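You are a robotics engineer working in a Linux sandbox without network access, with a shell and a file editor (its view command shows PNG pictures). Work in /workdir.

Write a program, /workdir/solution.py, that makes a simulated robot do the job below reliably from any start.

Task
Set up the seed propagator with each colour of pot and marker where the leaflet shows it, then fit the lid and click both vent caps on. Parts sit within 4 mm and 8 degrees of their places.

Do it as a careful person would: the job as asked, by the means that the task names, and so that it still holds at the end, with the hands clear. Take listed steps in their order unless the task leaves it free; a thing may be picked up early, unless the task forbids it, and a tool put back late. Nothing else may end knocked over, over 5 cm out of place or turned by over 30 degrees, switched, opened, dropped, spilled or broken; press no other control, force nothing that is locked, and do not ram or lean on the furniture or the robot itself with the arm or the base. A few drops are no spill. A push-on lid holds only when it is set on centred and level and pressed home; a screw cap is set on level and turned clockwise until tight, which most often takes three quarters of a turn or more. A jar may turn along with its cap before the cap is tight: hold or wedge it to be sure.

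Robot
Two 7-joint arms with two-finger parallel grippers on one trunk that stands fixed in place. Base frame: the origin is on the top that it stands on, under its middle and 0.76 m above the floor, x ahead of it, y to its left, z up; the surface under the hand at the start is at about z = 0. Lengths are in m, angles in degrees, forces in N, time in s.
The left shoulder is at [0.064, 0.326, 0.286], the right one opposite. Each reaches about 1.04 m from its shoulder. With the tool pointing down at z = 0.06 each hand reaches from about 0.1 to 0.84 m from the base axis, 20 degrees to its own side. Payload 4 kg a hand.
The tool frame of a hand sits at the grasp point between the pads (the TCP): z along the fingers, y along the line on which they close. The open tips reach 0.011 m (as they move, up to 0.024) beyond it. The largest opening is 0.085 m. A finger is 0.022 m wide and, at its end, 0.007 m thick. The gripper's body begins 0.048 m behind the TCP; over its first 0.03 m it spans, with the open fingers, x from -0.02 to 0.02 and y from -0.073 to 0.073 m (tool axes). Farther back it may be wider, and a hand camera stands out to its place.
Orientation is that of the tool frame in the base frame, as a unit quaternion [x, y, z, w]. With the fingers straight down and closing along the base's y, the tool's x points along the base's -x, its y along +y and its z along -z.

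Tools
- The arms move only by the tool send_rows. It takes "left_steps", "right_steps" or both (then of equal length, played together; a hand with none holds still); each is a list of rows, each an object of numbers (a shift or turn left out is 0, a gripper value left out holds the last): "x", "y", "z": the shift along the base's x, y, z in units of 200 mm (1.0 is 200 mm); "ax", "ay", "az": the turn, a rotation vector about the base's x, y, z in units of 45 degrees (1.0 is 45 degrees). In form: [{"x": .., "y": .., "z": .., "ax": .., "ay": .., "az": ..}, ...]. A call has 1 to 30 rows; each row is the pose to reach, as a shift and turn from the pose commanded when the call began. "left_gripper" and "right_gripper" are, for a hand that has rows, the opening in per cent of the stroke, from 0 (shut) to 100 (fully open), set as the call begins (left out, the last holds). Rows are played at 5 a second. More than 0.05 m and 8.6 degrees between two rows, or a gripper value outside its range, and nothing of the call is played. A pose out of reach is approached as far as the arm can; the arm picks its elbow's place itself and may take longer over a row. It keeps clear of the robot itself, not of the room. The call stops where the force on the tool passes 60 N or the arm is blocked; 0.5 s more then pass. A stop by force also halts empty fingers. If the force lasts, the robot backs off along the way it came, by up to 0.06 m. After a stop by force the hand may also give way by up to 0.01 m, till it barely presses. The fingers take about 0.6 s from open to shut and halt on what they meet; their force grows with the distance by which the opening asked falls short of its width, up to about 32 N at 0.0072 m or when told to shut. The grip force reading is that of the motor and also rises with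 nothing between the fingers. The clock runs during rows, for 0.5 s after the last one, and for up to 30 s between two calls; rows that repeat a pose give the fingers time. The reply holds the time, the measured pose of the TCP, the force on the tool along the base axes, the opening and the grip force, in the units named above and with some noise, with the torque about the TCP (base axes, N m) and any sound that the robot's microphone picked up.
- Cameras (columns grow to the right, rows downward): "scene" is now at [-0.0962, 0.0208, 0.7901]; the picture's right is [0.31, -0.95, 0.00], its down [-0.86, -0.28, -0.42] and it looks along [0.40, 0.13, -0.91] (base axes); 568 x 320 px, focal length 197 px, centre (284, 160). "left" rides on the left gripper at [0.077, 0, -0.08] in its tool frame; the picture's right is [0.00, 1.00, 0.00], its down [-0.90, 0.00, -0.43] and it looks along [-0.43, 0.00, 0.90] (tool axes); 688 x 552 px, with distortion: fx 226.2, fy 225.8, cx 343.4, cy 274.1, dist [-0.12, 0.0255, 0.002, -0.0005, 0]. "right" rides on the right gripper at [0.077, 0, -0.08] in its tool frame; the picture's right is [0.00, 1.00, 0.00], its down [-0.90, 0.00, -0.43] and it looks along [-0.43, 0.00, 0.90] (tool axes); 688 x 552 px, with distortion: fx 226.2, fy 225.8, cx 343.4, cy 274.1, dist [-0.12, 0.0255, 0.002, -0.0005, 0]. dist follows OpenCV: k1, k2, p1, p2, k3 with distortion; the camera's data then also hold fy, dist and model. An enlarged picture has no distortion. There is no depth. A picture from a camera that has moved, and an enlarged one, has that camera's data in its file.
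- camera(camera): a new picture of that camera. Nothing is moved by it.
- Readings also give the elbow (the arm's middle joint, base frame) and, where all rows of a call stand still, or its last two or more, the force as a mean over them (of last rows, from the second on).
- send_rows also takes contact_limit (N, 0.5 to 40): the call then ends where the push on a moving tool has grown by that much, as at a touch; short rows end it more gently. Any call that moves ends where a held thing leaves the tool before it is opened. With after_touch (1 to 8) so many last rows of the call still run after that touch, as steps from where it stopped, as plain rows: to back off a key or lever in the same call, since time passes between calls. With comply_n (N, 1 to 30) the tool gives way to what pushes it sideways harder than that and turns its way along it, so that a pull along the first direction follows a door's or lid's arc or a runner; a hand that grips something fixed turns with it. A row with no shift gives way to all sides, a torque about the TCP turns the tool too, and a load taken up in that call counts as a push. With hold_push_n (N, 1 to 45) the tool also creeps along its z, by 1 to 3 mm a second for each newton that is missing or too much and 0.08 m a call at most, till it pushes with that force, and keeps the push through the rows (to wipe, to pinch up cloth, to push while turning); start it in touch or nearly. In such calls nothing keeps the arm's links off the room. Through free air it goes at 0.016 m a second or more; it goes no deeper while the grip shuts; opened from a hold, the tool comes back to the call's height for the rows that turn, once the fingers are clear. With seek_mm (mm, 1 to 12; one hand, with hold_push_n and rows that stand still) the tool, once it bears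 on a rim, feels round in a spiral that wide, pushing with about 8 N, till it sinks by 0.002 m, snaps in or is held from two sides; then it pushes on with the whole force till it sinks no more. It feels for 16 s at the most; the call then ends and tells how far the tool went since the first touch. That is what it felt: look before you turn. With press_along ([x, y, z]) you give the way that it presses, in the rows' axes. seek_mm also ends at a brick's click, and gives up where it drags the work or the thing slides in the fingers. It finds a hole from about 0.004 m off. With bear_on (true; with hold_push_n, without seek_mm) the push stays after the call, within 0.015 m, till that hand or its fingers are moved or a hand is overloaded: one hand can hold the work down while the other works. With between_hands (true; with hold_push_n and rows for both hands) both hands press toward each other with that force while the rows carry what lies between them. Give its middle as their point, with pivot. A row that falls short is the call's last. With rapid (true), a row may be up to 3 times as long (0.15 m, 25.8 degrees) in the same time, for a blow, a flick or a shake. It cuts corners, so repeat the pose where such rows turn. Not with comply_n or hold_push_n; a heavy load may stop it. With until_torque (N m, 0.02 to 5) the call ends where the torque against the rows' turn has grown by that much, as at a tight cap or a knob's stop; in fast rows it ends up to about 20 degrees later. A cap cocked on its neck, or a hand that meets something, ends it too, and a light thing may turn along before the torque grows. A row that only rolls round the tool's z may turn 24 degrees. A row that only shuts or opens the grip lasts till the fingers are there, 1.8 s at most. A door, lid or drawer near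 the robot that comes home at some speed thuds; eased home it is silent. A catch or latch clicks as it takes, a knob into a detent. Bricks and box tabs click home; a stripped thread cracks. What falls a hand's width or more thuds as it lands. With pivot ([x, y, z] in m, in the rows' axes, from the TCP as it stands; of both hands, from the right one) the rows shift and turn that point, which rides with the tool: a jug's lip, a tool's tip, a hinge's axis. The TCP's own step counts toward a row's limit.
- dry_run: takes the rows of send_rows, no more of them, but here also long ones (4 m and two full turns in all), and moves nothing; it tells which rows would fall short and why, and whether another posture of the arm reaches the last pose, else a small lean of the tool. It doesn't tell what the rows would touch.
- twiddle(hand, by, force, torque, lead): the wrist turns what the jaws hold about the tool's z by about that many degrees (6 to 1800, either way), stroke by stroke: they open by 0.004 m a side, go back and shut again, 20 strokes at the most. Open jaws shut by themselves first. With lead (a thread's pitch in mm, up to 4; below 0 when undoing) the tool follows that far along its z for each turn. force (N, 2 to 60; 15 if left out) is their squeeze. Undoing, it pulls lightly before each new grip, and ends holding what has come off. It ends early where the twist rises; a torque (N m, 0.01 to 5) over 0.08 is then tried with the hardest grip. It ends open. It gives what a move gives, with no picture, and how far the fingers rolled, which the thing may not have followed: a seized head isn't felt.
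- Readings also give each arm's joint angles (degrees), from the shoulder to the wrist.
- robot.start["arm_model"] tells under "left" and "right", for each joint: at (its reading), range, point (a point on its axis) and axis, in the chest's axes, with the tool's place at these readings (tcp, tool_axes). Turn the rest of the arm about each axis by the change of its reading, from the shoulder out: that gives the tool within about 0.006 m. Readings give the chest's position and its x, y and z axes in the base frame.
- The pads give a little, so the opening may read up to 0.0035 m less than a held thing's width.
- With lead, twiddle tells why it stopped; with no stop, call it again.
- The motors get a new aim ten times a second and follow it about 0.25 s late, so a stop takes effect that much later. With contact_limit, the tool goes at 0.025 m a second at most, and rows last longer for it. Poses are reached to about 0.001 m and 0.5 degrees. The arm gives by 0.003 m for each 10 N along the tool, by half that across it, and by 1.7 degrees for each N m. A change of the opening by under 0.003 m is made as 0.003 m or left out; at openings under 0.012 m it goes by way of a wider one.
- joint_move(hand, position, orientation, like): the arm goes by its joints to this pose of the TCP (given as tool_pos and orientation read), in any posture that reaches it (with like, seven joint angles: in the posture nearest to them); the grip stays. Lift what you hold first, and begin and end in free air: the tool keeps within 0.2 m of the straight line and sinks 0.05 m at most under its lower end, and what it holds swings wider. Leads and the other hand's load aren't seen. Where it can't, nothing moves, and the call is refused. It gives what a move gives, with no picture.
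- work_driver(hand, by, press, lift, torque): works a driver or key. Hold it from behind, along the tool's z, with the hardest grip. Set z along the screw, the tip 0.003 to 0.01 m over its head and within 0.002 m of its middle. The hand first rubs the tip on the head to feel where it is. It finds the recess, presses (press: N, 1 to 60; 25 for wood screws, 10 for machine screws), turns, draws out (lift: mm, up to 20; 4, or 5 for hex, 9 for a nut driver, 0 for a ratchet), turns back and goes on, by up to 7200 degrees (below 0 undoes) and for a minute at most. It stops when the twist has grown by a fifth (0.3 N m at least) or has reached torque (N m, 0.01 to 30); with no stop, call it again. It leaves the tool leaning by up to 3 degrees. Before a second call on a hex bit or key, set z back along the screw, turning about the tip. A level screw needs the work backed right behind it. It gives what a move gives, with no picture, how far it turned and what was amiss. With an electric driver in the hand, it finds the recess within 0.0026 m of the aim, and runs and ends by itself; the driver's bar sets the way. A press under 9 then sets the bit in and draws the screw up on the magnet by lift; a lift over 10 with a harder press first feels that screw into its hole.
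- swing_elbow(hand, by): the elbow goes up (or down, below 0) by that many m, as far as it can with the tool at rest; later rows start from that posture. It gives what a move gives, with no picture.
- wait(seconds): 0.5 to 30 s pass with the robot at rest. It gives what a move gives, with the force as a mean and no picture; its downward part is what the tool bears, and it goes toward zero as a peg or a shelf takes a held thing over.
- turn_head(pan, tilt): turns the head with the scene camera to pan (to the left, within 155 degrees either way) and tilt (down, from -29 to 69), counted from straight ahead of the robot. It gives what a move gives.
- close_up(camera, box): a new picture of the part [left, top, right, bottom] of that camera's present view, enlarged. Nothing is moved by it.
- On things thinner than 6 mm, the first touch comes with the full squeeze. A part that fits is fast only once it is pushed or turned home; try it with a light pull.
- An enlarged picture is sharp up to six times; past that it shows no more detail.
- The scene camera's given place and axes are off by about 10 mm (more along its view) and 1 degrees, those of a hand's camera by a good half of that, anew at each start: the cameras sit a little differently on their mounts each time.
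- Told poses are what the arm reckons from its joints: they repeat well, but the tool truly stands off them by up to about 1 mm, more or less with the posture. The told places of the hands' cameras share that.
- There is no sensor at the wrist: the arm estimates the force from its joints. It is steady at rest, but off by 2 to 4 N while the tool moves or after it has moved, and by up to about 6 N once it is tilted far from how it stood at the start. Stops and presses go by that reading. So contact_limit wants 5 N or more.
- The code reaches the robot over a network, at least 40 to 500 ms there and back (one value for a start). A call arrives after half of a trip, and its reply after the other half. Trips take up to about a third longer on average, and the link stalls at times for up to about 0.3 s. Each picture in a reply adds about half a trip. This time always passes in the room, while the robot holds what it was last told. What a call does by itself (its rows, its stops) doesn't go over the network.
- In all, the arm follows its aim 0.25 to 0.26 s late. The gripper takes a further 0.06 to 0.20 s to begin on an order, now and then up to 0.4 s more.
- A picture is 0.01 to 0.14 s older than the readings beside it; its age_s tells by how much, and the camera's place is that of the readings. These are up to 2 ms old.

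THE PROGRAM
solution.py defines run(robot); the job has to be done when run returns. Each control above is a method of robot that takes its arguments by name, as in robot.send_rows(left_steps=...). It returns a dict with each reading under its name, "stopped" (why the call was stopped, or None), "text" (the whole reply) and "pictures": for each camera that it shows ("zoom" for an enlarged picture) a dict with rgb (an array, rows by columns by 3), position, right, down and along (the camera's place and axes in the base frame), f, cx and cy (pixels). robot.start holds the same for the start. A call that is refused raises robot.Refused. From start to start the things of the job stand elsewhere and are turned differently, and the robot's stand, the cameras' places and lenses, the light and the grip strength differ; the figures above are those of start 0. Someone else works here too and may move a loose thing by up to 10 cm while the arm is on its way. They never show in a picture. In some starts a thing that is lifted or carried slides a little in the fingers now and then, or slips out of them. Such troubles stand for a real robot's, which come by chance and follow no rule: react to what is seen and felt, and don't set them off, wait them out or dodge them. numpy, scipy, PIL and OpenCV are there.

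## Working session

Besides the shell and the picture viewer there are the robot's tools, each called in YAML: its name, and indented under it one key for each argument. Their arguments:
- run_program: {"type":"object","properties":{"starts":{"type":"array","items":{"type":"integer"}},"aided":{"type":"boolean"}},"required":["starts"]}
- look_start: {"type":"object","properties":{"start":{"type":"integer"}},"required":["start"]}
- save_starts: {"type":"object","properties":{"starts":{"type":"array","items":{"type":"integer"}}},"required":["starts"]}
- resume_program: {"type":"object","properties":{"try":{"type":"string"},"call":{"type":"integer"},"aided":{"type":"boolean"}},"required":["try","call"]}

Start 0 reads:
clock: 0.0
left_tool_pos: [0.4574, 0.2931, 0.2652]
left_orientation: [0.0, 1.0, 0.0, 0.0]
left_ft_force: [0.0, 0.0, 0.0]
left_moment: [0.0, 0.0, 0.0]
left_grip_width: 0.0851
left_finger_force: 0.0
left_joint angles: [133.1, -50.4, 80.0, 98.8, 49.4, 92.0, 123.8]
left_elbow: [0.2871, 0.5561, 0.5589]
right_tool_pos: [0.4465, -0.1074, 0.3119]
right_orientation: [-0.001, 1.0, 0.0, -0.001]
right_ft_force: [0.0, 0.0, 0.0]
right_moment: [0.0, 0.0, 0.0]
right_grip_width: 0.0851
right_finger_force: 0.0
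right_joint angles: [8.2, 22.4, -32.3, 81.3, 12.0, 79.8, 139.4]
right_elbow: [0.2159, -0.314, 0.6761]
chest position: [0.0001, 0.0001, 0.2859]
chest axes: [[1.0, -0.0002, 0.0], [0.0002, 1.0, 0.0], [0.0, 0.0, 1.0]]
head pan, tilt: [18.0, 65.0]
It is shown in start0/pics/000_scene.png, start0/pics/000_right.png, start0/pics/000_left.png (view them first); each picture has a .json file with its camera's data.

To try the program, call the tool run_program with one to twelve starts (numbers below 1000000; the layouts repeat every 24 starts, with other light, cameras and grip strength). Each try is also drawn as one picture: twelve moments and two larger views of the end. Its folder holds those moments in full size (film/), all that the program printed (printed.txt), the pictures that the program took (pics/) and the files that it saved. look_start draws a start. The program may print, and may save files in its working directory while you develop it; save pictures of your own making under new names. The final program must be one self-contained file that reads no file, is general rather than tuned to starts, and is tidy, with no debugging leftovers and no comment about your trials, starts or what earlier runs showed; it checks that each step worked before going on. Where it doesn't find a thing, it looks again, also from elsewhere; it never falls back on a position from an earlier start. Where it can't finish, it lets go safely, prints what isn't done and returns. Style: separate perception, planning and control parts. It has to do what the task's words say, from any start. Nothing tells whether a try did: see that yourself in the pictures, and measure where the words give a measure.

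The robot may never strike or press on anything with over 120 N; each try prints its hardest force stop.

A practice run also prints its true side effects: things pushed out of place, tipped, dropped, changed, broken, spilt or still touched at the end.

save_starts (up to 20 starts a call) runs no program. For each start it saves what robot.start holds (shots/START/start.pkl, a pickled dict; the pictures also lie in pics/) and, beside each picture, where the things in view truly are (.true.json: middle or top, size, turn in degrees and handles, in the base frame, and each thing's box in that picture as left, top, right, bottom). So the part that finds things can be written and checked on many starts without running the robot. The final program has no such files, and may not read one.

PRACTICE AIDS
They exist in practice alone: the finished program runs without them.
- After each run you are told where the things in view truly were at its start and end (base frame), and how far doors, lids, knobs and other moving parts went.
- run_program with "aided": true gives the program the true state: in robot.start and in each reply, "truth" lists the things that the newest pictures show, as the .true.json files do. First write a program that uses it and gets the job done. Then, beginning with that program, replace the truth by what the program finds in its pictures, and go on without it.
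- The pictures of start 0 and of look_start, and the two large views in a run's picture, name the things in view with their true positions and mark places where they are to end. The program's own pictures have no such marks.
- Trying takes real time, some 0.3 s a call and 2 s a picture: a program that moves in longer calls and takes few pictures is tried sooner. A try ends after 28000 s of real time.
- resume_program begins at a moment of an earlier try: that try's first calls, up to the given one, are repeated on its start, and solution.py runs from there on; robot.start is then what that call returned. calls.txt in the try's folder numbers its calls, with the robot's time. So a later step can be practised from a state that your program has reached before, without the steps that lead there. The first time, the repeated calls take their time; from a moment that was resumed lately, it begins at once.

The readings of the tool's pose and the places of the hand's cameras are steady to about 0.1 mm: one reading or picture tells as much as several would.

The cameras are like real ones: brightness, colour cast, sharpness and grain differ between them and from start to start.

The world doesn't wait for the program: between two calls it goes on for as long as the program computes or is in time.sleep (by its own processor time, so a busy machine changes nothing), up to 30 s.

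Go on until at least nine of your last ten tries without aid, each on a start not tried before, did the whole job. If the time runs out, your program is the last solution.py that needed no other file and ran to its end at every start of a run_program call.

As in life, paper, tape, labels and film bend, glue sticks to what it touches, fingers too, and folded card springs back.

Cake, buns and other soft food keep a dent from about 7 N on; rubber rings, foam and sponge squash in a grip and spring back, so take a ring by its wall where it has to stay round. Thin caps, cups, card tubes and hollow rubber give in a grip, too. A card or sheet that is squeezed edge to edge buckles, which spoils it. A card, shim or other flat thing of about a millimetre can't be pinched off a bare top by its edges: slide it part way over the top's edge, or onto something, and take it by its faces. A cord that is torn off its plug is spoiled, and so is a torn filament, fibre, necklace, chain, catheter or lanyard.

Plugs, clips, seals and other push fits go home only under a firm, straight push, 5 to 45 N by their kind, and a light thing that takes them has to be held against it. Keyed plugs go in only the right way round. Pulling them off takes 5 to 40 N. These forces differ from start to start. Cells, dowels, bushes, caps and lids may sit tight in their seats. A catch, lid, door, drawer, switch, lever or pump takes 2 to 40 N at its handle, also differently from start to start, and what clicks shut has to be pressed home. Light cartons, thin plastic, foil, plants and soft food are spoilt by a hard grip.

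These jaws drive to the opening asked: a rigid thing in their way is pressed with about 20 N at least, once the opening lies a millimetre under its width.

```bash
cd /workdir; ls -laR . | head -50; cat start0/pics/*.json
```

```text
.:
total 16
drwxr-xr-x  4 agent agent 4096 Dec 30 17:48 .
drwxr-xr-x 22 root  root  4096 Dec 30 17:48 ..
drwxr-xr-x  2 agent agent 4096 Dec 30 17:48 pics
drwxr-xr-x  3 agent agent 4096 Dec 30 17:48 start0

./pics:
total 8
drwxr-xr-x 2 agent agent 4096 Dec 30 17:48 .
drwxr-xr-x 4 agent agent 4096 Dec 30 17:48 ..

./start0:
total 12
drwxr-xr-x 3 agent agent 4096 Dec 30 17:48 .
drwxr-xr-x 4 agent agent 4096 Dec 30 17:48 ..
drwxr-xr-x 2 agent agent 4096 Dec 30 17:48 pics

./start0/pics:
total 1392
drwxr-xr-x 2 agent agent   4096 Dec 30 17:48 .
drwxr-xr-x 3 agent agent   4096 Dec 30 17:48 ..
-rw-r--r-- 1 agent agent    270 Jan  1  1970 000_left.json
-rw-r--r-- 1 agent agent 557774 Jan  1  1970 000_left.png
-rw-r--r-- 1 agent agent    269 Jan  1  1970 000_right.json
-rw-r--r-- 1 agent agent 560318 Jan  1  1970 000_right.png
-rw-r--r-- 1 agent agent    196 Jan  1  1970 000_scene.json
-rw-r--r-- 1 agent agent 279967 Jan  1  1970 000_scene.png
{"position": [0.3801, 0.2929, 0.3451], "right": [0.002, 1.0, 0.0017], "down": [0.9031, -0.0026, 0.4294], "along": [0.4294, 0.0007, -0.9031], "f": 226.2, "cx": 343.4, "cy": 274.1, "fy": 225.8, "dist": [-0.12, 0.0255, 0.002, -0.0005, 0], "model": "radial", "age_s": 0.048}{"position": [0.3685, -0.1068, 0.3912], "right": [0.0, 1.0, 0.0007], "down": [0.9034, -0.0003, 0.4289], "along": [0.4289, 0.0006, -0.9034], "f": 226.2, "cx": 343.4, "cy": 274.1, "fy": 225.8, "dist": [-0.12, 0.0255, 0.002, -0.0005, 0], "model": "radial", "age_s": 0.034}{"position": [-0.0962, 0.0208, 0.7901], "right": [0.309, -0.9511, 0.0], "down":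 [-0.862, -0.2801, -0.4225], "along": [0.4019, 0.1306, -0.9063], "f": 196.7, "cx": 284.0, "cy": 160.0, "age_s": 0.05}
```

View /workdir/start0/pics/000_scene.png

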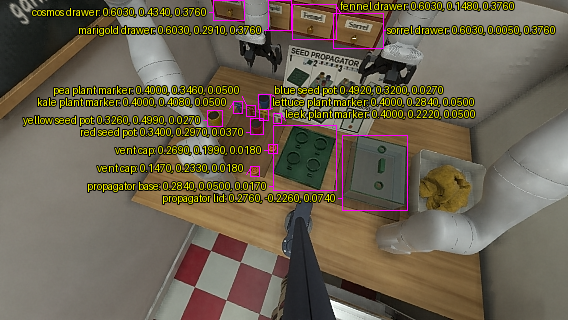

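View /workdir/start0/pics/000_right.png

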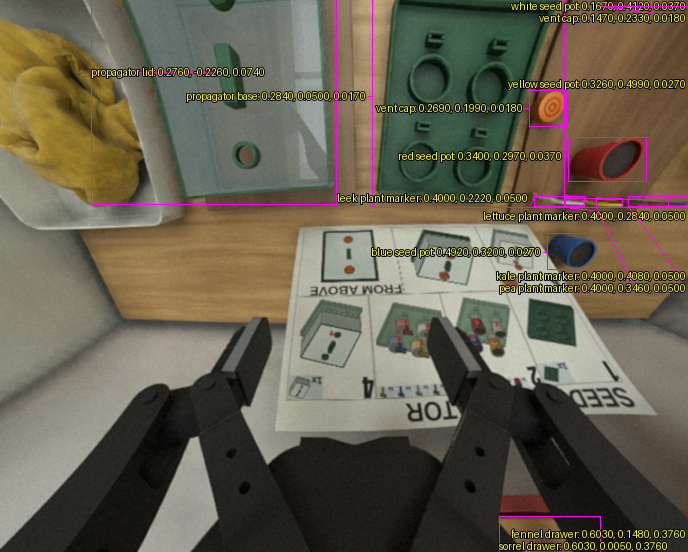

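View /workdir/start0/pics/000_left.png

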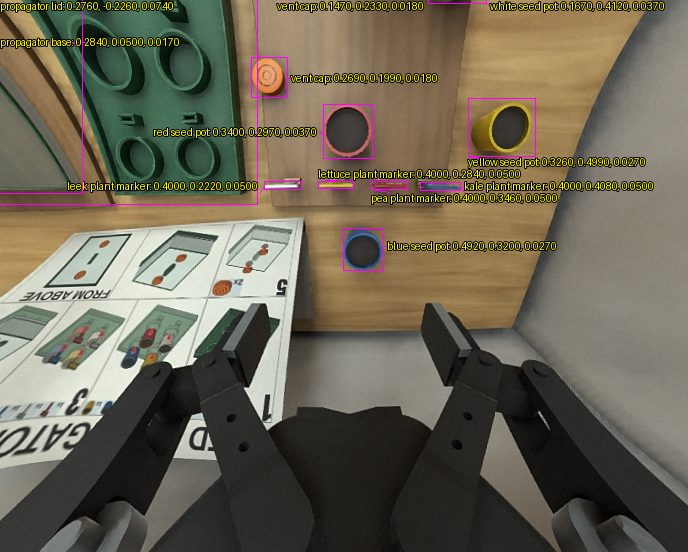

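save_starts:
  starts: [0,1,2,3,4,5,6,7,8,9,10,11]

```text
shots/0: start.pkl, pics/000_scene.true.json, pics/000_right.true.json, pics/000_left.true.json
shots/1: start.pkl, pics/000_scene.true.json, pics/000_right.true.json, pics/000_left.true.json
shots/2: start.pkl, pics/000_scene.true.json, pics/000_right.true.json, pics/000_left.true.json
shots/3: start.pkl, pics/000_scene.true.json, pics/000_right.true.json, pics/000_left.true.json
shots/4: start.pkl, pics/000_scene.true.json, pics/000_right.true.json, pics/000_left.true.json
shots/5: start.pkl, pics/000_scene.true.json, pics/000_right.true.json, pics/000_left.true.json
shots/6: start.pkl, pics/000_scene.true.json, pics/000_right.true.json, pics/000_left.true.json
shots/7: start.pkl, pics/000_scene.true.json, pics/000_right.true.json, pics/000_left.true.json
shots/8: start.pkl, pics/000_scene.true.json, pics/000_right.true.json, pics/000_left.true.json
shots/9: start.pkl, pics/000_scene.true.json, pics/000_right.true.json, pics/000_left.true.json
shots/10: start.pkl, pics/000_scene.true.json, pics/000_right.true.json, pics/000_left.true.json
shots/11: start.pkl, pics/000_scene.true.json, pics/000_right.true.json, pics/000_left.true.json
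```

look_start:
  start: 1

```text
clock: 0.0
left_tool_pos: [0.4388, 0.1391, 0.3198]
left_orientation: [-0.001, 1.0, 0.0, 0.0]
left_ft_force: [0.0, 0.0, 0.0]
left_moment: [0.0, 0.0, 0.0]
left_grip_width: 0.0852
left_finger_force: 0.0
left_joint angles: [-3.9, 21.3, -44.3, 84.1, 14.9, 80.5, 139.0]
left_elbow: [0.2082, 0.347, 0.679]
right_tool_pos: [0.4564, -0.296, 0.3481]
right_orientation: [0.001, 1.0, 0.0, 0.001]
right_ft_force: [0.0, 0.0, 0.0]
right_moment: [0.0, 0.0, 0.0]
right_grip_width: 0.0852
right_finger_force: 0.1
right_joint angles: [-43.9, 30.7, -81.2, 84.0, 30.3, 90.6, 144.4]
right_elbow: [0.2029, -0.4828, 0.6509]
chest position: [0.0002, -0.0001, 0.2858]
chest axes: [[1.0, -0.0002, 0.0], [0.0002, 1.0, 0.0], [0.0, 0.0, 1.0]]
pictures: runs/002_start1/pics/000_scene.png, runs/002_start1/pics/000_right.png, runs/002_start1/pics/000_left.png
```

save_starts:
  starts: [12,13,14,15,16,17,18,19,20,21,22,23]

```text
shots/12: start.pkl, pics/000_scene.true.json, pics/000_right.true.json, pics/000_left.true.json
shots/13: start.pkl, pics/000_scene.true.json, pics/000_right.true.json, pics/000_left.true.json
shots/14: start.pkl, pics/000_scene.true.json, pics/000_right.true.json, pics/000_left.true.json
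shots/15: start.pkl, pics/000_scene.true.json, pics/000_right.true.json, pics/000_left.true.json
shots/16: start.pkl, pics/000_scene.true.json, pics/000_right.true.json, pics/000_left.true.json
shots/17: start.pkl, pics/000_scene.true.json, pics/000_right.true.json, pics/000_left.true.json
shots/18: start.pkl, pics/000_scene.true.json, pics/000_right.true.json, pics/000_left.true.json
shots/19: start.pkl, pics/000_scene.true.json, pics/000_right.true.json, pics/000_left.true.json
shots/20: start.pkl, pics/000_scene.true.json, pics/000_right.true.json, pics/000_left.true.json
shots/21: start.pkl, pics/000_scene.true.json, pics/000_right.true.json, pics/000_left.true.json
shots/22: start.pkl, pics/000_scene.true.json, pics/000_right.true.json, pics/000_left.true.json
shots/23: start.pkl, pics/000_scene.true.json, pics/000_right.true.json, pics/000_left.true.json
```

```bash
cd /workdir; ls -R shots/0; cat shots/0/pics/000_scene.true.json; echo; python3 -c "
import pickle
d=pickle.load(open('shots/0/start.pkl','rb'))
for k,v in d.items():
    if k=='pictures':
        for c,p in v.items():
            print(c,{a:(b if a!='rgb' else b.shape) for a,b in p.items()})
    else: print(k,v)
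"; nproc; free -g; python3 -c "import cv2,scipy,numpy,sys;print(cv2.__version__,scipy.__version__,numpy.__version__,sys.version)"; pip list 2>/dev/null
```

```text
shots/0:
pics
start.pkl

shots/0/pics:
000_left.json
000_left.png
000_left.true.json
000_right.json
000_right.png
000_right.true.json
000_scene.json
000_scene.png
000_scene.true.json
{"time_s": 0.0, "things": [{"name": "propagator base", "centre": [0.284, 0.05, 0.017], "size": [0.204, 0.25, 0.034], "yaw": -93.0, "tilt": 0, "foot_top_z": [0.0, 0.034], "box": [273, 125, 336, 190]}, {"name": "yellow seed pot", "centre": [0.326, 0.499, 0.027], "size": [0.056, 0.056, 0.054], "yaw": 79.0, "tilt": 0, "foot_top_z": [0.0, 0.054], "box": [207, 110, 222, 126]}, {"name": "lettuce plant marker", "centre": [0.4, 0.284, 0.05], "size": [0.038, 0.003, 0.08], "yaw": -90.0, "tilt": 0, "foot_top_z": [0.01, 0.09], "box": [259, 109, 268, 120]}, {"name": "blue seed pot", "centre": [0.492, 0.32, 0.027], "size": [0.056, 0.056, 0.054], "yaw": -71.0, "tilt": 0, "foot_top_z": [0.0, 0.054], "box": [258, 94, 270, 109]}, {"name": "kale plant marker", "centre": [0.4, 0.408, 0.05], "size": [0.038, 0.003, 0.08], "yaw": -90.0, "tilt": 0, "foot_top_z": [0.01, 0.09], "box": [233, 101, 242, 113]}, {"name": "white seed pot", "centre": [0.167, 0.412, 0.037], "size": [0.056, 0.056, 0.054], "yaw": -88.0, "tilt": 0, "foot_top_z": [0.01, 0.064]}, {"name": "leek plant marker", "centre": [0.4, 0.222, 0.05], "size": [0.038, 0.003, 0.08], "yaw": -90.0, "tilt": 0, "foot_top_z": [0.01, 0.09], "box": [273, 113, 281, 123]}, {"name": "red seed pot", "centre": [0.34, 0.297, 0.037], "size": [0.056, 0.056, 0.054], "yaw": 35.0, "tilt": 0, "foot_top_z": [0.01, 0.064], "box": [250, 118, 263, 134]}, {"name": "pea plant marker", "centre": [0.4, 0.346, 0.05], "size": [0.038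, 0.003, 0.08], "yaw": -90.0, "tilt": 0, "foot_top_z": [0.01, 0.09], "box": [246, 105, 255, 116]}, {"name": "propagator lid", "centre": [0.276, -0.226, 0.074], "size": [0.19, 0.236, 0.127], "yaw": -88.0, "tilt": 0, "foot_top_z": [0.01, 0.137], "box": [342, 135, 407, 210]}, {"name": "vent cap", "centre": [0.147, 0.233, 0.018], "size": [0.038, 0.038, 0.016], "yaw": -15.0, "tilt": 0, "foot_top_z": [0.01, 0.026], "box": [250, 166, 259, 176]}, {"name": "vent cap", "centre": [0.269, 0.199, 0.018], "size": [0.038, 0.038, 0.016], "yaw": 114.0, "tilt": 0, "foot_top_z": [0.01, 0.026], "box": [268, 144, 277, 153]}, {"name": "marigold drawer", "centre": [0.603, 0.291, 0.376], "handles": [[0.54, 0.291, 0.376]], "moves": "slides", "axis": [-1.0, 0.0, 0.0], "now": 0.0, "shut_open": [0.0, 0.1], "box": [268, 0, 291, 30]}, {"name": "sorrel drawer", "centre": [0.603, 0.005, 0.376], "handles": [[0.54, 0.005, 0.376]], "moves": "slides", "axis": [-1.0, 0.0, 0.0], "now": 0.0, "shut_open": [0.0, 0.1], "box": [333, 13, 383, 48]}, {"name": "cosmos drawer", "centre": [0.603, 0.434, 0.376], "handles": [[0.54, 0.434, 0.376]], "moves": "slides", "axis": [-1.0, 0.0, 0.0], "now": 0.0, "shut_open": [0.0, 0.1], "box": [213, 0, 244, 20]}, {"name": "fennel drawer", "centre": [0.603, 0.148, 0.376], "handles": [[0.54, 0.148, 0.376]], "moves": "slides", "axis": [-1.0, 0.0, 0.0], "now": 0.0, "shut_open": [0.0, 0.1], "box": [292, 4, 336, 39]}]}
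stopped None
text clock: 0.0
left_tool_pos: [0.4574, 0.2931, 0.2652]
left_orientation: [0.0, 1.0, 0.0, 0.0]
left_ft_force: [0.0, 0.0, 0.0]
left_moment: [0.0, 0.0, 0.0]
left_grip_width: 0.0851
left_finger_force: 0.0
left_joint angles: [133.1, -50.4, 80.0, 98.8, 49.4, 92.0, 123.8]
left_elbow: [0.2871, 0.5561, 0.5589]
right_tool_pos: [0.4465, -0.1074, 0.3119]
right_orientation: [-0.001, 1.0, 0.0, -0.001]
right_ft_force: [0.0, 0.0, 0.0]
right_moment: [0.0, 0.0, 0.0]
right_grip_width: 0.0851
right_finger_force: 0.0
right_joint angles: [8.2, 22.4, -32.3, 81.3, 12.0, 79.8, 139.4]
right_elbow: [0.2159, -0.314, 0.6761]
chest position: [0.0001, 0.0001, 0.2859]
chest axes: [[1.0, -0.0002, 0.0], [0.0002, 1.0, 0.0], [0.0, 0.0, 1.0]]
head pan, tilt: [18.0, 65.0]
clock 0.0
left_tool_pos [0.4574, 0.2931, 0.2652]
left_orientation [0.0, 1.0, 0.0, 0.0]
left_ft_force [0.0, 0.0, 0.0]
left_moment [0.0, 0.0, 0.0]
left_grip_width 0.0851
left_finger_force 0.0
left_joint angles [133.1, -50.4, 80.0, 98.8, 49.4, 92.0, 123.8]
left_elbow [0.2871, 0.5561, 0.5589]
right_tool_pos [0.4465, -0.1074, 0.3119]
right_orientation [-0.001, 1.0, 0.0, -0.001]
right_ft_force [0.0, 0.0, 0.0]
right_moment [0.0, 0.0, 0.0]
right_grip_width 0.0851
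right_finger_force 0.0
right_joint angles [8.2, 22.4, -32.3, 81.3, 12.0, 79.8, 139.4]
right_elbow [0.2159, -0.314, 0.6761]
chest position [0.0001, 0.0001, 0.2859]
chest axes [[1.0, -0.0002, 0.0], [0.0002, 1.0, 0.0], [0.0, 0.0, 1.0]]
head pan, tilt [18.0, 65.0]
scene {'position': array([-0.0962,  0.0208,  0.7901]), 'right': array([ 0.309 , -0.9511,  0.    ]), 'down': array([-0.862 , -0.2801, -0.4225]), 'along': array([ 0.4019,  0.1306, -0.9063]), 'f': 196.7, 'cx': 284.0, 'cy': 160.0, 'age_s': 0.05, 'rgb': (320, 568, 3)}
right {'position': array([ 0.3685, -0.1068,  0.3912]), 'right': array([0.e+00, 1.e+00, 7.e-04]), 'down': array([ 9.034e-01, -3.000e-04,  4.289e-01]), 'along': array([ 4.289e-01,  6.000e-04, -9.034e-01]), 'f': 226.2, 'cx': 343.4, 'cy': 274.1, 'fy': 225.8, 'dist': array([-0.12  ,  0.0255,  0.002 , -0.0005,  0.    ]), 'model': 'radial', 'age_s': 0.034, 'rgb': (552, 688, 3)}
left {'position': array([0.3801, 0.2929, 0.3451]), 'right': array([0.002 , 1.    , 0.0017]), 'down': array([ 0.9031, -0.0026,  0.4294]), 'along': array([ 4.294e-01,  7.000e-04, -9.031e-01]), 'f': 226.2, 'cx': 343.4, 'cy': 274.1, 'fy': 225.8, 'dist': array([-0.12  ,  0.0255,  0.002 , -0.0005,  0.    ]), 'model': 'radial', 'age_s': 0.048, 'rgb': (552, 688, 3)}
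arm_model {'left': {'at': [133.08, -50.39, 79.99, 98.77, 49.41, 92.01, 123.8], 'range': [[-175.0, 175.0], [-126.0, 126.0], [-175.0, 175.0], [2.0, 145.0], [-175.0, 175.0], [-117.0, 117.0], [-175.0, 175.0]], 'point': [[0.06, 0.33, -0.1283], [0.0639, 0.3263, 0.0], [0.1793, 0.4403, 0.1342], [0.2865, 0.5566, 0.2731], [0.3988, 0.3813, 0.2853], [0.4575, 0.2932, 0.289], [0.4574, 0.2931, 0.1215]], 'axis': [[0.0, 0.0, -1.0], [0.7304, -0.6831, 0.0], [0.5262, 0.5627, 0.6375], [0.5558, 0.3399, -0.7587], [0.5558, -0.8306, 0.0351], [0.8311, 0.5561, 0.0003], [0.0002, 0.0001, -1.0]], 'slides': [False, False, False, False, False, False, False], 'tcp': [0.4574, 0.2931, -0.0205], 'tool_axes': [[-1.0, 0.0003, -0.0002], [0.0003, 1.0, 0.0001], [0.0002, 0.0001, -1.0]]}, 'right': {'at': [8.19, 22.38, -32.34, 81.31, 11.95, 79.8, 139.41], 'range': [[-175.0, 175.0], [-126.0, 126.0], [-175.0, 175.0], [2.0, 145.0], [-175.0, 175.0], [-117.0, 117.0], [-175.0, 175.0]], 'point': [[0.06, -0.33, -0.1283], [0.0608, -0.3353, 0.0], [0.141, -0.3302, 0.1946], [0.2164, -0.3139, 0.3904], [0.368, -0.1753, 0.3545], [0.4469, -0.1072, 0.3356], [0.4466, -0.1072, 0.1682]], 'axis': [[0.0, 0.0, 1.0], [-0.1424, 0.9898, 0.0], [-0.3769, -0.0542, -0.9247], [-0.61, 0.7658, 0.2037], [-0.746, -0.6416, 0.1783], [-0.6521, 0.7582, -0.0001], [0.0009, 0.0008, 1.0]], 'slides': [False, False, False, False, False, False, False], 'tcp': [0.4465, -0.1073, 0.0261], 'tool_axes': [[-1.0, -0.0019, 0.0009], [-0.0019, 1.0, -0.0008], [-0.0009, -0.0008, -1.0]]}}
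2
               total        used        free      shared  buff/cache   available
Mem:               3           0           3           0           0           3
Swap:              0           0           0
4.12.0 1.16.1 2.3.5 3.13.15 (main, Aug  5 2026, 12:25:43) [GCC 15.3.0]
```

View /workdir/runs/002_start1/pics/000_scene.png

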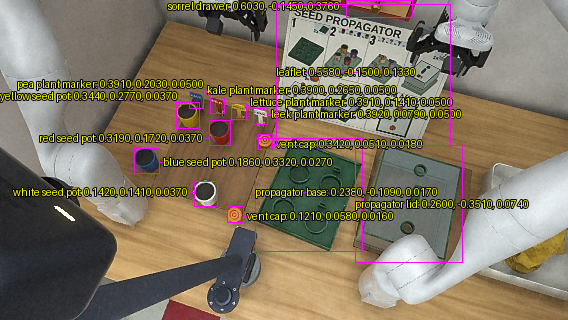

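```bash
cd /workdir; cat > /tmp/ov.py <<'E'
import pickle,json,numpy as np,cv2
ims=[]
for s in range(24):
    d=pickle.load(open(f'shots/{s}/start.pkl','rb'))
    th={}
    for c in ['scene','left','right']:
        for t in json.load(open(f'shots/{s}/pics/000_{c}.true.json'))['things']:
            th[(t['name'],tuple(t['centre']))]=t
    p=d['pictures']
    print('---',s,'L',d['left_tool_pos'],'R',d['right_tool_pos'],'head',d.get('head pan, tilt'), d['text'].split('\n')[-1],'scene',p['scene']['position'],p['scene']['f'],p['scene']['rgb'].shape,p['left']['f'],p['left']['rgb'].shape,p['left'].get('dist'))
    for k in sorted(th):
        t=th[k]
        print('   ',t['name'],t['centre'],t.get('size'),t.get('yaw'),t.get('tilt'),t.get('foot_top_z'))
    ims.append(cv2.resize(p['scene']['rgb'],(568,320)))
for k in range(2):
    im=np.vstack([np.hstack(ims[k*12+i*3:k*12+i*3+3]) for i in range(4)])
    cv2.imwrite(f'/tmp/ov{k}.png',im[:,:,::-1])
E
python3 /tmp/ov.py > /tmp/ov.txt; grep -e '---' /tmp/ov.txt; head -60 /tmp/ov.txt
```

```text
--- 0 L [0.4574, 0.2931, 0.2652] R [0.4465, -0.1074, 0.3119] head [18.0, 65.0] head pan, tilt: [18.0, 65.0] scene [-0.0962  0.0208  0.7901] 196.7 (320, 568, 3) 226.2 (552, 688, 3) [-0.12    0.0255  0.002  -0.0005  0.    ]
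--- 1 L [0.4388, 0.1391, 0.3198] R [0.4564, -0.296, 0.3481] head None chest axes: [[1.0, -0.0002, 0.0], [0.0002, 1.0, 0.0], [0.0, 0.0, 1.0]] scene [-0.1327 -0.1549  1.0104] 397.6 (320, 568, 3) 226.2 (552, 688, 3) [-0.12    0.0255  0.002  -0.0005  0.    ]
--- 2 L [0.4399, 0.5695, 0.273] R [0.3748, 0.0337, 0.343] head None chest axes: [[1.0, -0.0002, 0.0], [0.0002, 1.0, 0.0], [0.0, 0.0, 1.0]] scene [-0.0584 -0.0646  1.0721] 285.3 (320, 568, 3) 226.2 (552, 688, 3) [-0.12    0.0255  0.002  -0.0005  0.    ]
--- 3 L [0.4243, 0.3399, 0.3222] R [0.3756, -0.0288, 0.3436] head None chest axes: [[1.0, -0.0002, 0.0], [0.0002, 1.0, 0.0], [0.0, 0.0, 1.0]] scene [0.0197 0.0311 1.1047] 297.3 (320, 568, 3) 226.2 (552, 688, 3) [-0.12    0.0255  0.002  -0.0005  0.    ]
--- 4 L [0.3956, 0.2351, 0.3129] R [0.4485, -0.1032, 0.2808] head None chest axes: [[1.0, -0.0002, 0.0], [0.0002, 1.0, 0.0], [0.0, 0.0, 1.0]] scene [ 0.0256 -0.1852  1.0089] 323.1 (320, 568, 3) 226.2 (552, 688, 3) [-0.12    0.0255  0.002  -0.0005  0.    ]
--- 5 L [0.3813, 0.4631, 0.3188] R [0.3757, 0.0123, 0.2685] head None chest axes: [[1.0, -0.0002, 0.0], [0.0002, 1.0, 0.0], [0.0, 0.0, 1.0]] scene [-0.0368  0.0159  1.0126] 369.2 (320, 568, 3) 226.2 (552, 688, 3) [-0.12    0.0255  0.002  -0.0005  0.    ]
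--- 6 L [0.4475, 0.1067, 0.2523] R [0.4509, -0.3031, 0.3128] head None chest axes: [[1.0, -0.0002, 0.0], [0.0002, 1.0, 0.0], [0.0, 0.0, 1.0]] scene [-0.022  -0.0613  1.0842] 439.6 (320, 568, 3) 226.2 (552, 688, 3) [-0.12    0.0255  0.002  -0.0005  0.    ]
--- 7 L [0.4738, 0.2659, 0.2651] R [0.4527, -0.083, 0.2484] head None chest axes: [[1.0, -0.0002, 0.0], [0.0002, 1.0, 0.0], [0.0, 0.0, 1.0]] scene [ 0.0389 -0.2017  1.0303] 317.2 (320, 568, 3) 226.2 (552, 688, 3) [-0.12    0.0255  0.002  -0.0005  0.    ]
--- 8 L [0.4176, 0.1923, 0.3274] R [0.4837, -0.2486, 0.3306] head None chest axes: [[1.0, -0.0002, 0.0], [0.0002, 1.0, 0.0], [0.0, 0.0, 1.0]] scene [ 0.0296 -0.3057  1.0179] 332.7 (320, 568, 3) 226.2 (552, 688, 3) [-0.12    0.0255  0.002  -0.0005  0.    ]
--- 9 L [0.4273, 0.4113, 0.2844] R [0.376, 0.0149, 0.3473] head None chest axes: [[1.0, -0.0002, 0.0], [0.0002, 1.0, 0.0], [0.0, 0.0, 1.0]] scene [-0.0954 -0.0697  1.0192] 439.6 (320, 568, 3) 226.2 (552, 688, 3) [-0.12    0.0255  0.002  -0.0005  0.    ]
--- 10 L [0.3929, 0.2376, 0.3332] R [0.4394, -0.1364, 0.2547] head [-5.6, 62.4] head pan, tilt: [-5.6, 62.4] scene [-0.0895 -0.0069  0.7933] 217.8 (320, 568, 3) 226.2 (552, 688, 3) [-0.12    0.0255  0.002  -0.0005  0.    ]
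--- 11 L [0.4078, 0.2125, 0.2909] R [0.364, -0.0972, 0.3472] head None chest axes: [[1.0, -0.0002, 0.0], [0.0002, 1.0, 0.0], [0.0, 0.0, 1.0]] scene [-0.081   0.0826  1.0261] 439.6 (320, 568, 3) 226.2 (552, 688, 3) [-0.12    0.0255  0.002  -0.0005  0.    ]
--- 12 L [0.4538, 0.0742, 0.3515] R [0.4566, -0.2947, 0.2997] head None chest axes: [[1.0, -0.0002, 0.0], [0.0002, 1.0, 0.0], [0.0, 0.0, 1.0]] scene [-0.0359 -0.0788  1.0615] 355.3 (320, 568, 3) 226.2 (552, 688, 3) [-0.12    0.0255  0.002  -0.0005  0.    ]
--- 13 L [0.3943, 0.237, 0.3149] R [0.4394, -0.1347, 0.3005] head None chest axes: [[1.0, -0.0002, 0.0], [0.0002, 1.0, 0.0], [0.0, 0.0, 1.0]] scene [-0.0131  0.0581  1.0804] 374.1 (320, 568, 3) 226.2 (552, 688, 3) [-0.12    0.0255  0.002  -0.0005  0.    ]
--- 14 L [0.3755, 0.0252, 0.3275] R [0.4975, -0.3898, 0.3159] head [-12.6, 65.1] head pan, tilt: [-12.6, 65.1] scene [-0.0947 -0.0146  0.79  ] 219.1 (320, 568, 3) 226.2 (552, 688, 3) [-0.12    0.0255  0.002  -0.0005  0.    ]
--- 15 L [0.4513, 0.4174, 0.3232] R [0.3763, -0.0083, 0.2714] head None chest axes: [[1.0, -0.0002, 0.0], [0.0002, 1.0, 0.0], [0.0, 0.0, 1.0]] scene [-0.1521 -0.3019  0.8421] 365.1 (320, 568, 3) 226.2 (552, 688, 3) [-0.12    0.0255  0.002  -0.0005  0.    ]
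--- 16 L [0.3954, 0.3726, 0.3139] R [0.3757, 0.0235, 0.2635] head None chest axes: [[1.0, -0.0002, 0.0], [0.0002, 1.0, 0.0], [0.0, 0.0, 1.0]] scene [-0.1159 -0.3063  0.889 ] 366.3 (320, 568, 3) 226.2 (552, 688, 3) [-0.12    0.0255  0.002  -0.0005  0.    ]
--- 17 L [0.4714, 0.2703, 0.2748] R [0.4534, -0.078, 0.345] head None chest axes: [[1.0, -0.0002, 0.0], [0.0002, 1.0, 0.0], [0.0, 0.0, 1.0]] scene [-0.0714 -0.1433  1.0233] 339.7 (320, 568, 3) 226.2 (552, 688, 3) [-0.12    0.0255  0.002  -0.0005  0.    ]
--- 18 L [0.3977, 0.2311, 0.3192] R [0.4434, -0.1207, 0.313] head None chest axes: [[1.0, 0.0, 0.0], [0.0, 1.0, 0.0], [0.0, 0.0, 1.0]] scene [ 0.0184 -0.1995  1.0488] 295.5 (320, 568, 3) 226.2 (552, 688, 3) [-0.12    0.0255  0.002  -0.0005  0.    ]
--- 19 L [0.4369, 0.1442, 0.3511] R [0.4148, -0.1968, 0.3469] head None chest axes: [[1.0, -0.0002, 0.0], [0.0002, 1.0, 0.0], [0.0, 0.0, 1.0]] scene [-0.0504 -0.2023  1.0119] 326.0 (320, 568, 3) 226.2 (552, 688, 3) [-0.12    0.0255  0.002  -0.0005  0.    ]
--- 20 L [0.4415, 0.1286, 0.2459] R [0.4355, -0.3259, 0.3021] head None chest axes: [[1.0, -0.0002, 0.0], [0.0002, 1.0, 0.0], [0.0, 0.0, 1.0]] scene [-0.0257 -0.0832  1.0676] 376.7 (320, 568, 3) 226.2 (552, 688, 3) [-0.12    0.0255  0.002  -0.0005  0.    ]
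--- 21 L [0.4516, 0.3036, 0.2499] R [0.3754, -0.0231, 0.3356] head [7.1, 63.1] head pan, tilt: [7.1, 63.1] scene [-0.0907  0.0087  0.7924] 206.2 (320, 568, 3) 226.2 (552, 688, 3) [-0.12    0.0255  0.002  -0.0005  0.    ]
--- 22 L [0.4225, 0.1814, 0.3301] R [0.4456, -0.1124, 0.2758] head None chest axes: [[1.0, -0.0002, 0.0], [0.0002, 1.0, 0.0], [0.0, 0.0, 1.0]] scene [ 0.0063 -0.0517  1.0602] 391.7 (320, 568, 3) 226.2 (552, 688, 3) [-0.12    0.0255  0.002  -0.0005  0.    ]
--- 23 L [0.414, 0.1984, 0.279] R [0.4341, -0.1522, 0.3188] head None chest axes: [[1.0, 0.0, 0.0], [0.0, 1.0, 0.0], [0.0, 0.0, 1.0]] scene [-0.0961 -0.0208  1.0424] 439.6 (320, 568, 3) 226.2 (552, 688, 3) [-0.12    0.0255  0.002  -0.0005  0.    ]
--- 0 L [0.4574, 0.2931, 0.2652] R [0.4465, -0.1074, 0.3119] head [18.0, 65.0] head pan, tilt: [18.0, 65.0] scene [-0.0962  0.0208  0.7901] 196.7 (320, 568, 3) 226.2 (552, 688, 3) [-0.12    0.0255  0.002  -0.0005  0.    ]
    blue seed pot [0.492, 0.32, 0.027] [0.056, 0.056, 0.054] -71.0 0 [0.0, 0.054]
    cosmos drawer [0.603, 0.434, 0.376] None None None None
    fennel drawer [0.603, 0.148, 0.376] None None None None
    kale plant marker [0.4, 0.408, 0.05] [0.038, 0.003, 0.08] -90.0 0 [0.01, 0.09]
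    leek plant marker [0.4, 0.222, 0.05] [0.038, 0.003, 0.08] -90.0 0 [0.01, 0.09]
    lettuce plant marker [0.4, 0.284, 0.05] [0.038, 0.003, 0.08] -90.0 0 [0.01, 0.09]
    marigold drawer [0.603, 0.291, 0.376] None None None None
    pea plant marker [0.4, 0.346, 0.05] [0.038, 0.003, 0.08] -90.0 0 [0.01, 0.09]
    propagator base [0.284, 0.05, 0.017] [0.204, 0.25, 0.034] -93.0 0 [0.0, 0.034]
    propagator lid [0.276, -0.226, 0.074] [0.19, 0.236, 0.127] -88.0 0 [0.01, 0.137]
    red seed pot [0.34, 0.297, 0.037] [0.056, 0.056, 0.054] 35.0 0 [0.01, 0.064]
    sorrel drawer [0.603, 0.005, 0.376] None None None None
    vent cap [0.147, 0.233, 0.018] [0.038, 0.038, 0.016] -15.0 0 [0.01, 0.026]
    vent cap [0.269, 0.199, 0.018] [0.038, 0.038, 0.016] 114.0 0 [0.01, 0.026]
    white seed pot [0.167, 0.412, 0.037] [0.056, 0.056, 0.054] -88.0 0 [0.01, 0.064]
    yellow seed pot [0.326, 0.499, 0.027] [0.056, 0.056, 0.054] 79.0 0 [0.0, 0.054]
--- 1 L [0.4388, 0.1391, 0.3198] R [0.4564, -0.296, 0.3481] head None chest axes: [[1.0, -0.0002, 0.0], [0.0002, 1.0, 0.0], [0.0, 0.0, 1.0]] scene [-0.1327 -0.1549  1.0104] 397.6 (320, 568, 3) 226.2 (552, 688, 3) [-0.12    0.0255  0.002  -0.0005  0.    ]
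    blue seed pot [0.186, 0.332, 0.027] [0.056, 0.056, 0.054] -156.0 0 [0.0, 0.054]
    cosmos drawer [0.603, 0.284, 0.376] None None None None
    fennel drawer [0.603, -0.002, 0.376] None None None None
    kale plant marker [0.39, 0.265, 0.05] [0.038, 0.003, 0.08] -90.0 0 [0.01, 0.09]
    leaflet [0.558, -0.15, 0.133] [0.42, 0.193, 0.265] -89.0 0 [0.0, 0.265]
    leek plant marker [0.392, 0.079, 0.05] [0.038, 0.003, 0.08] -90.0 0 [0.01, 0.09]
    lettuce plant marker [0.391, 0.141, 0.05] [0.038, 0.003, 0.08] -90.0 0 [0.01, 0.09]
    pea plant marker [0.391, 0.203, 0.05] [0.038, 0.003, 0.08] -90.0 0 [0.01, 0.09]
    propagator base [0.238, -0.109, 0.017] [0.204, 0.25, 0.034] 85.0 0 [0.0, 0.034]
    propagator lid [0.26, -0.351, 0.074] [0.19, 0.236, 0.127] 88.0 0 [0.01, 0.137]
    red seed pot [0.319, 0.172, 0.037] [0.056, 0.056, 0.054] -123.0 0 [0.01, 0.064]
    sorrel drawer [0.603, -0.145, 0.376] None None None None
    vent cap [0.121, 0.058, 0.016] [0.038, 0.038, 0.016] 117.0 27 [-0.003, 0.035]
    vent cap [0.342, 0.051, 0.018] [0.038, 0.038, 0.016] 174.0 0 [0.01, 0.026]
    white seed pot [0.142, 0.141, 0.037] [0.056, 0.056, 0.054] 34.0 0 [0.01, 0.064]
    yellow seed pot [0.344, 0.277, 0.037] [0.056, 0.056, 0.054] -172.0 0 [0.01, 0.064]
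--- 2 L [0.4399, 0.5695, 0.273] R [0.3748, 0.0337, 0.343] head None chest axes: [[1.0, -0.0002, 0.0], [0.0002, 1.0, 0.0], [0.0, 0.0, 1.0]] scene [-0.0584 -0.0646  1.0721] 285.3 (320, 568, 3) 226.2 (552, 688, 3) [-0.12    0.0255  0.002  -0.0005  0.    ]
    blue seed pot [0.207, 0.391, 0.037] [0.056, 0.056, 0.054] 12.0 0 [0.01, 0.064]
    cosmos drawer [0.603, 0.484, 0.376] None None None None
    fennel drawer [0.603, 0.198, 0.376] None None None None
    kale plant marker [0.394, 0.484, 0.05] [0.038, 0.003, 0.08] -89.0 0 [0.01, 0.09]
    leaflet [0.553, 0.111, 0.133] [0.42, 0.193, 0.265] -91.0 0 [0.0, 0.265]
    leek plant marker [0.397, 0.298, 0.05] [0.038, 0.003, 0.08] -89.0 0 [0.01, 0.09]
    lettuce plant marker [0.396, 0.36, 0.05] [0.038, 0.003, 0.08] -89.0 0 [0.01, 0.09]
    marigold drawer [0.603, 0.341, 0.376] None None None None
    pea plant marker [0.395, 0.422, 0.05] [0.038, 0.003, 0.08] -89.0 0 [0.01, 0.09]
    propagator base [0.302, 0.081, 0.017] [0.204, 0.25, 0.034] -85.0 0 [0.0, 0.034]
    propagator lid [0.253, -0.208, 0.074] [0.19, 0.236, 0.127] 81.0 0 [0.01, 0.137]
    red seed pot [0.292, 0.404, 0.037] [0.056, 0.056, 0.054] 155.0 0 [0.01, 0.064]
    vent cap [0.13, 0.149, 0.008] [0.038, 0.038, 0.016] 7.0 0 [0.0, 0.016]
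    vent cap [0.134, 0.267, 0.015] [0.038, 0.038, 0.016] -73.0 25 [-0.002, 0.032]
    white seed pot [0.173, 0.502, 0.037] [0.056, 0.056, 0.054] 90.0 0 [0.01, 0.064]
    yellow seed pot [0.329, 0.488, 0.037] [0.056, 0.056, 0.054] -1.0 0 [0.01, 0.064]
--- 3 L [0.4243, 0.3399, 0.3222] R [0.3756, -0.0288, 0.3436] head None chest axes: [[1.0, -0.0002, 0.0], [0.0002, 1.0, 0.0], [0.0, 0.0, 1.0]] scene [0.0197 0.0311 1.1047] 297.3 (320, 568, 3) 226.2 (552, 688, 3) [-0.12    0.0255  0.002  -0.0005  0.    ]
    blue seed pot [0.159, 0.427, 0.027] [0.056, 0.056, 0.054] 153.0 0 [0.0, 0.054]
    cosmos drawer [0.603, 0.384, 0.376] None None None None
    fennel drawer [0.603, 0.098, 0.376] None None None None
    kale plant marker [0.4, 0.358, 0.05] [0.038, 0.003, 0.08] -90.0 0 [0.01, 0.09]
    leek plant marker [0.4, 0.172, 0.05] [0.038, 0.003, 0.08] -90.0 0 [0.01, 0.09]
    lettuce plant marker [0.4, 0.234, 0.05] [0.038, 0.003, 0.08] -90.0 0 [0.01, 0.09]
    marigold drawer [0.603, 0.241, 0.376] None None None None
    pea plant marker [0.4, 0.296, 0.05] [0.038, 0.003, 0.08] -90.0 0 [0.01, 0.09]
```

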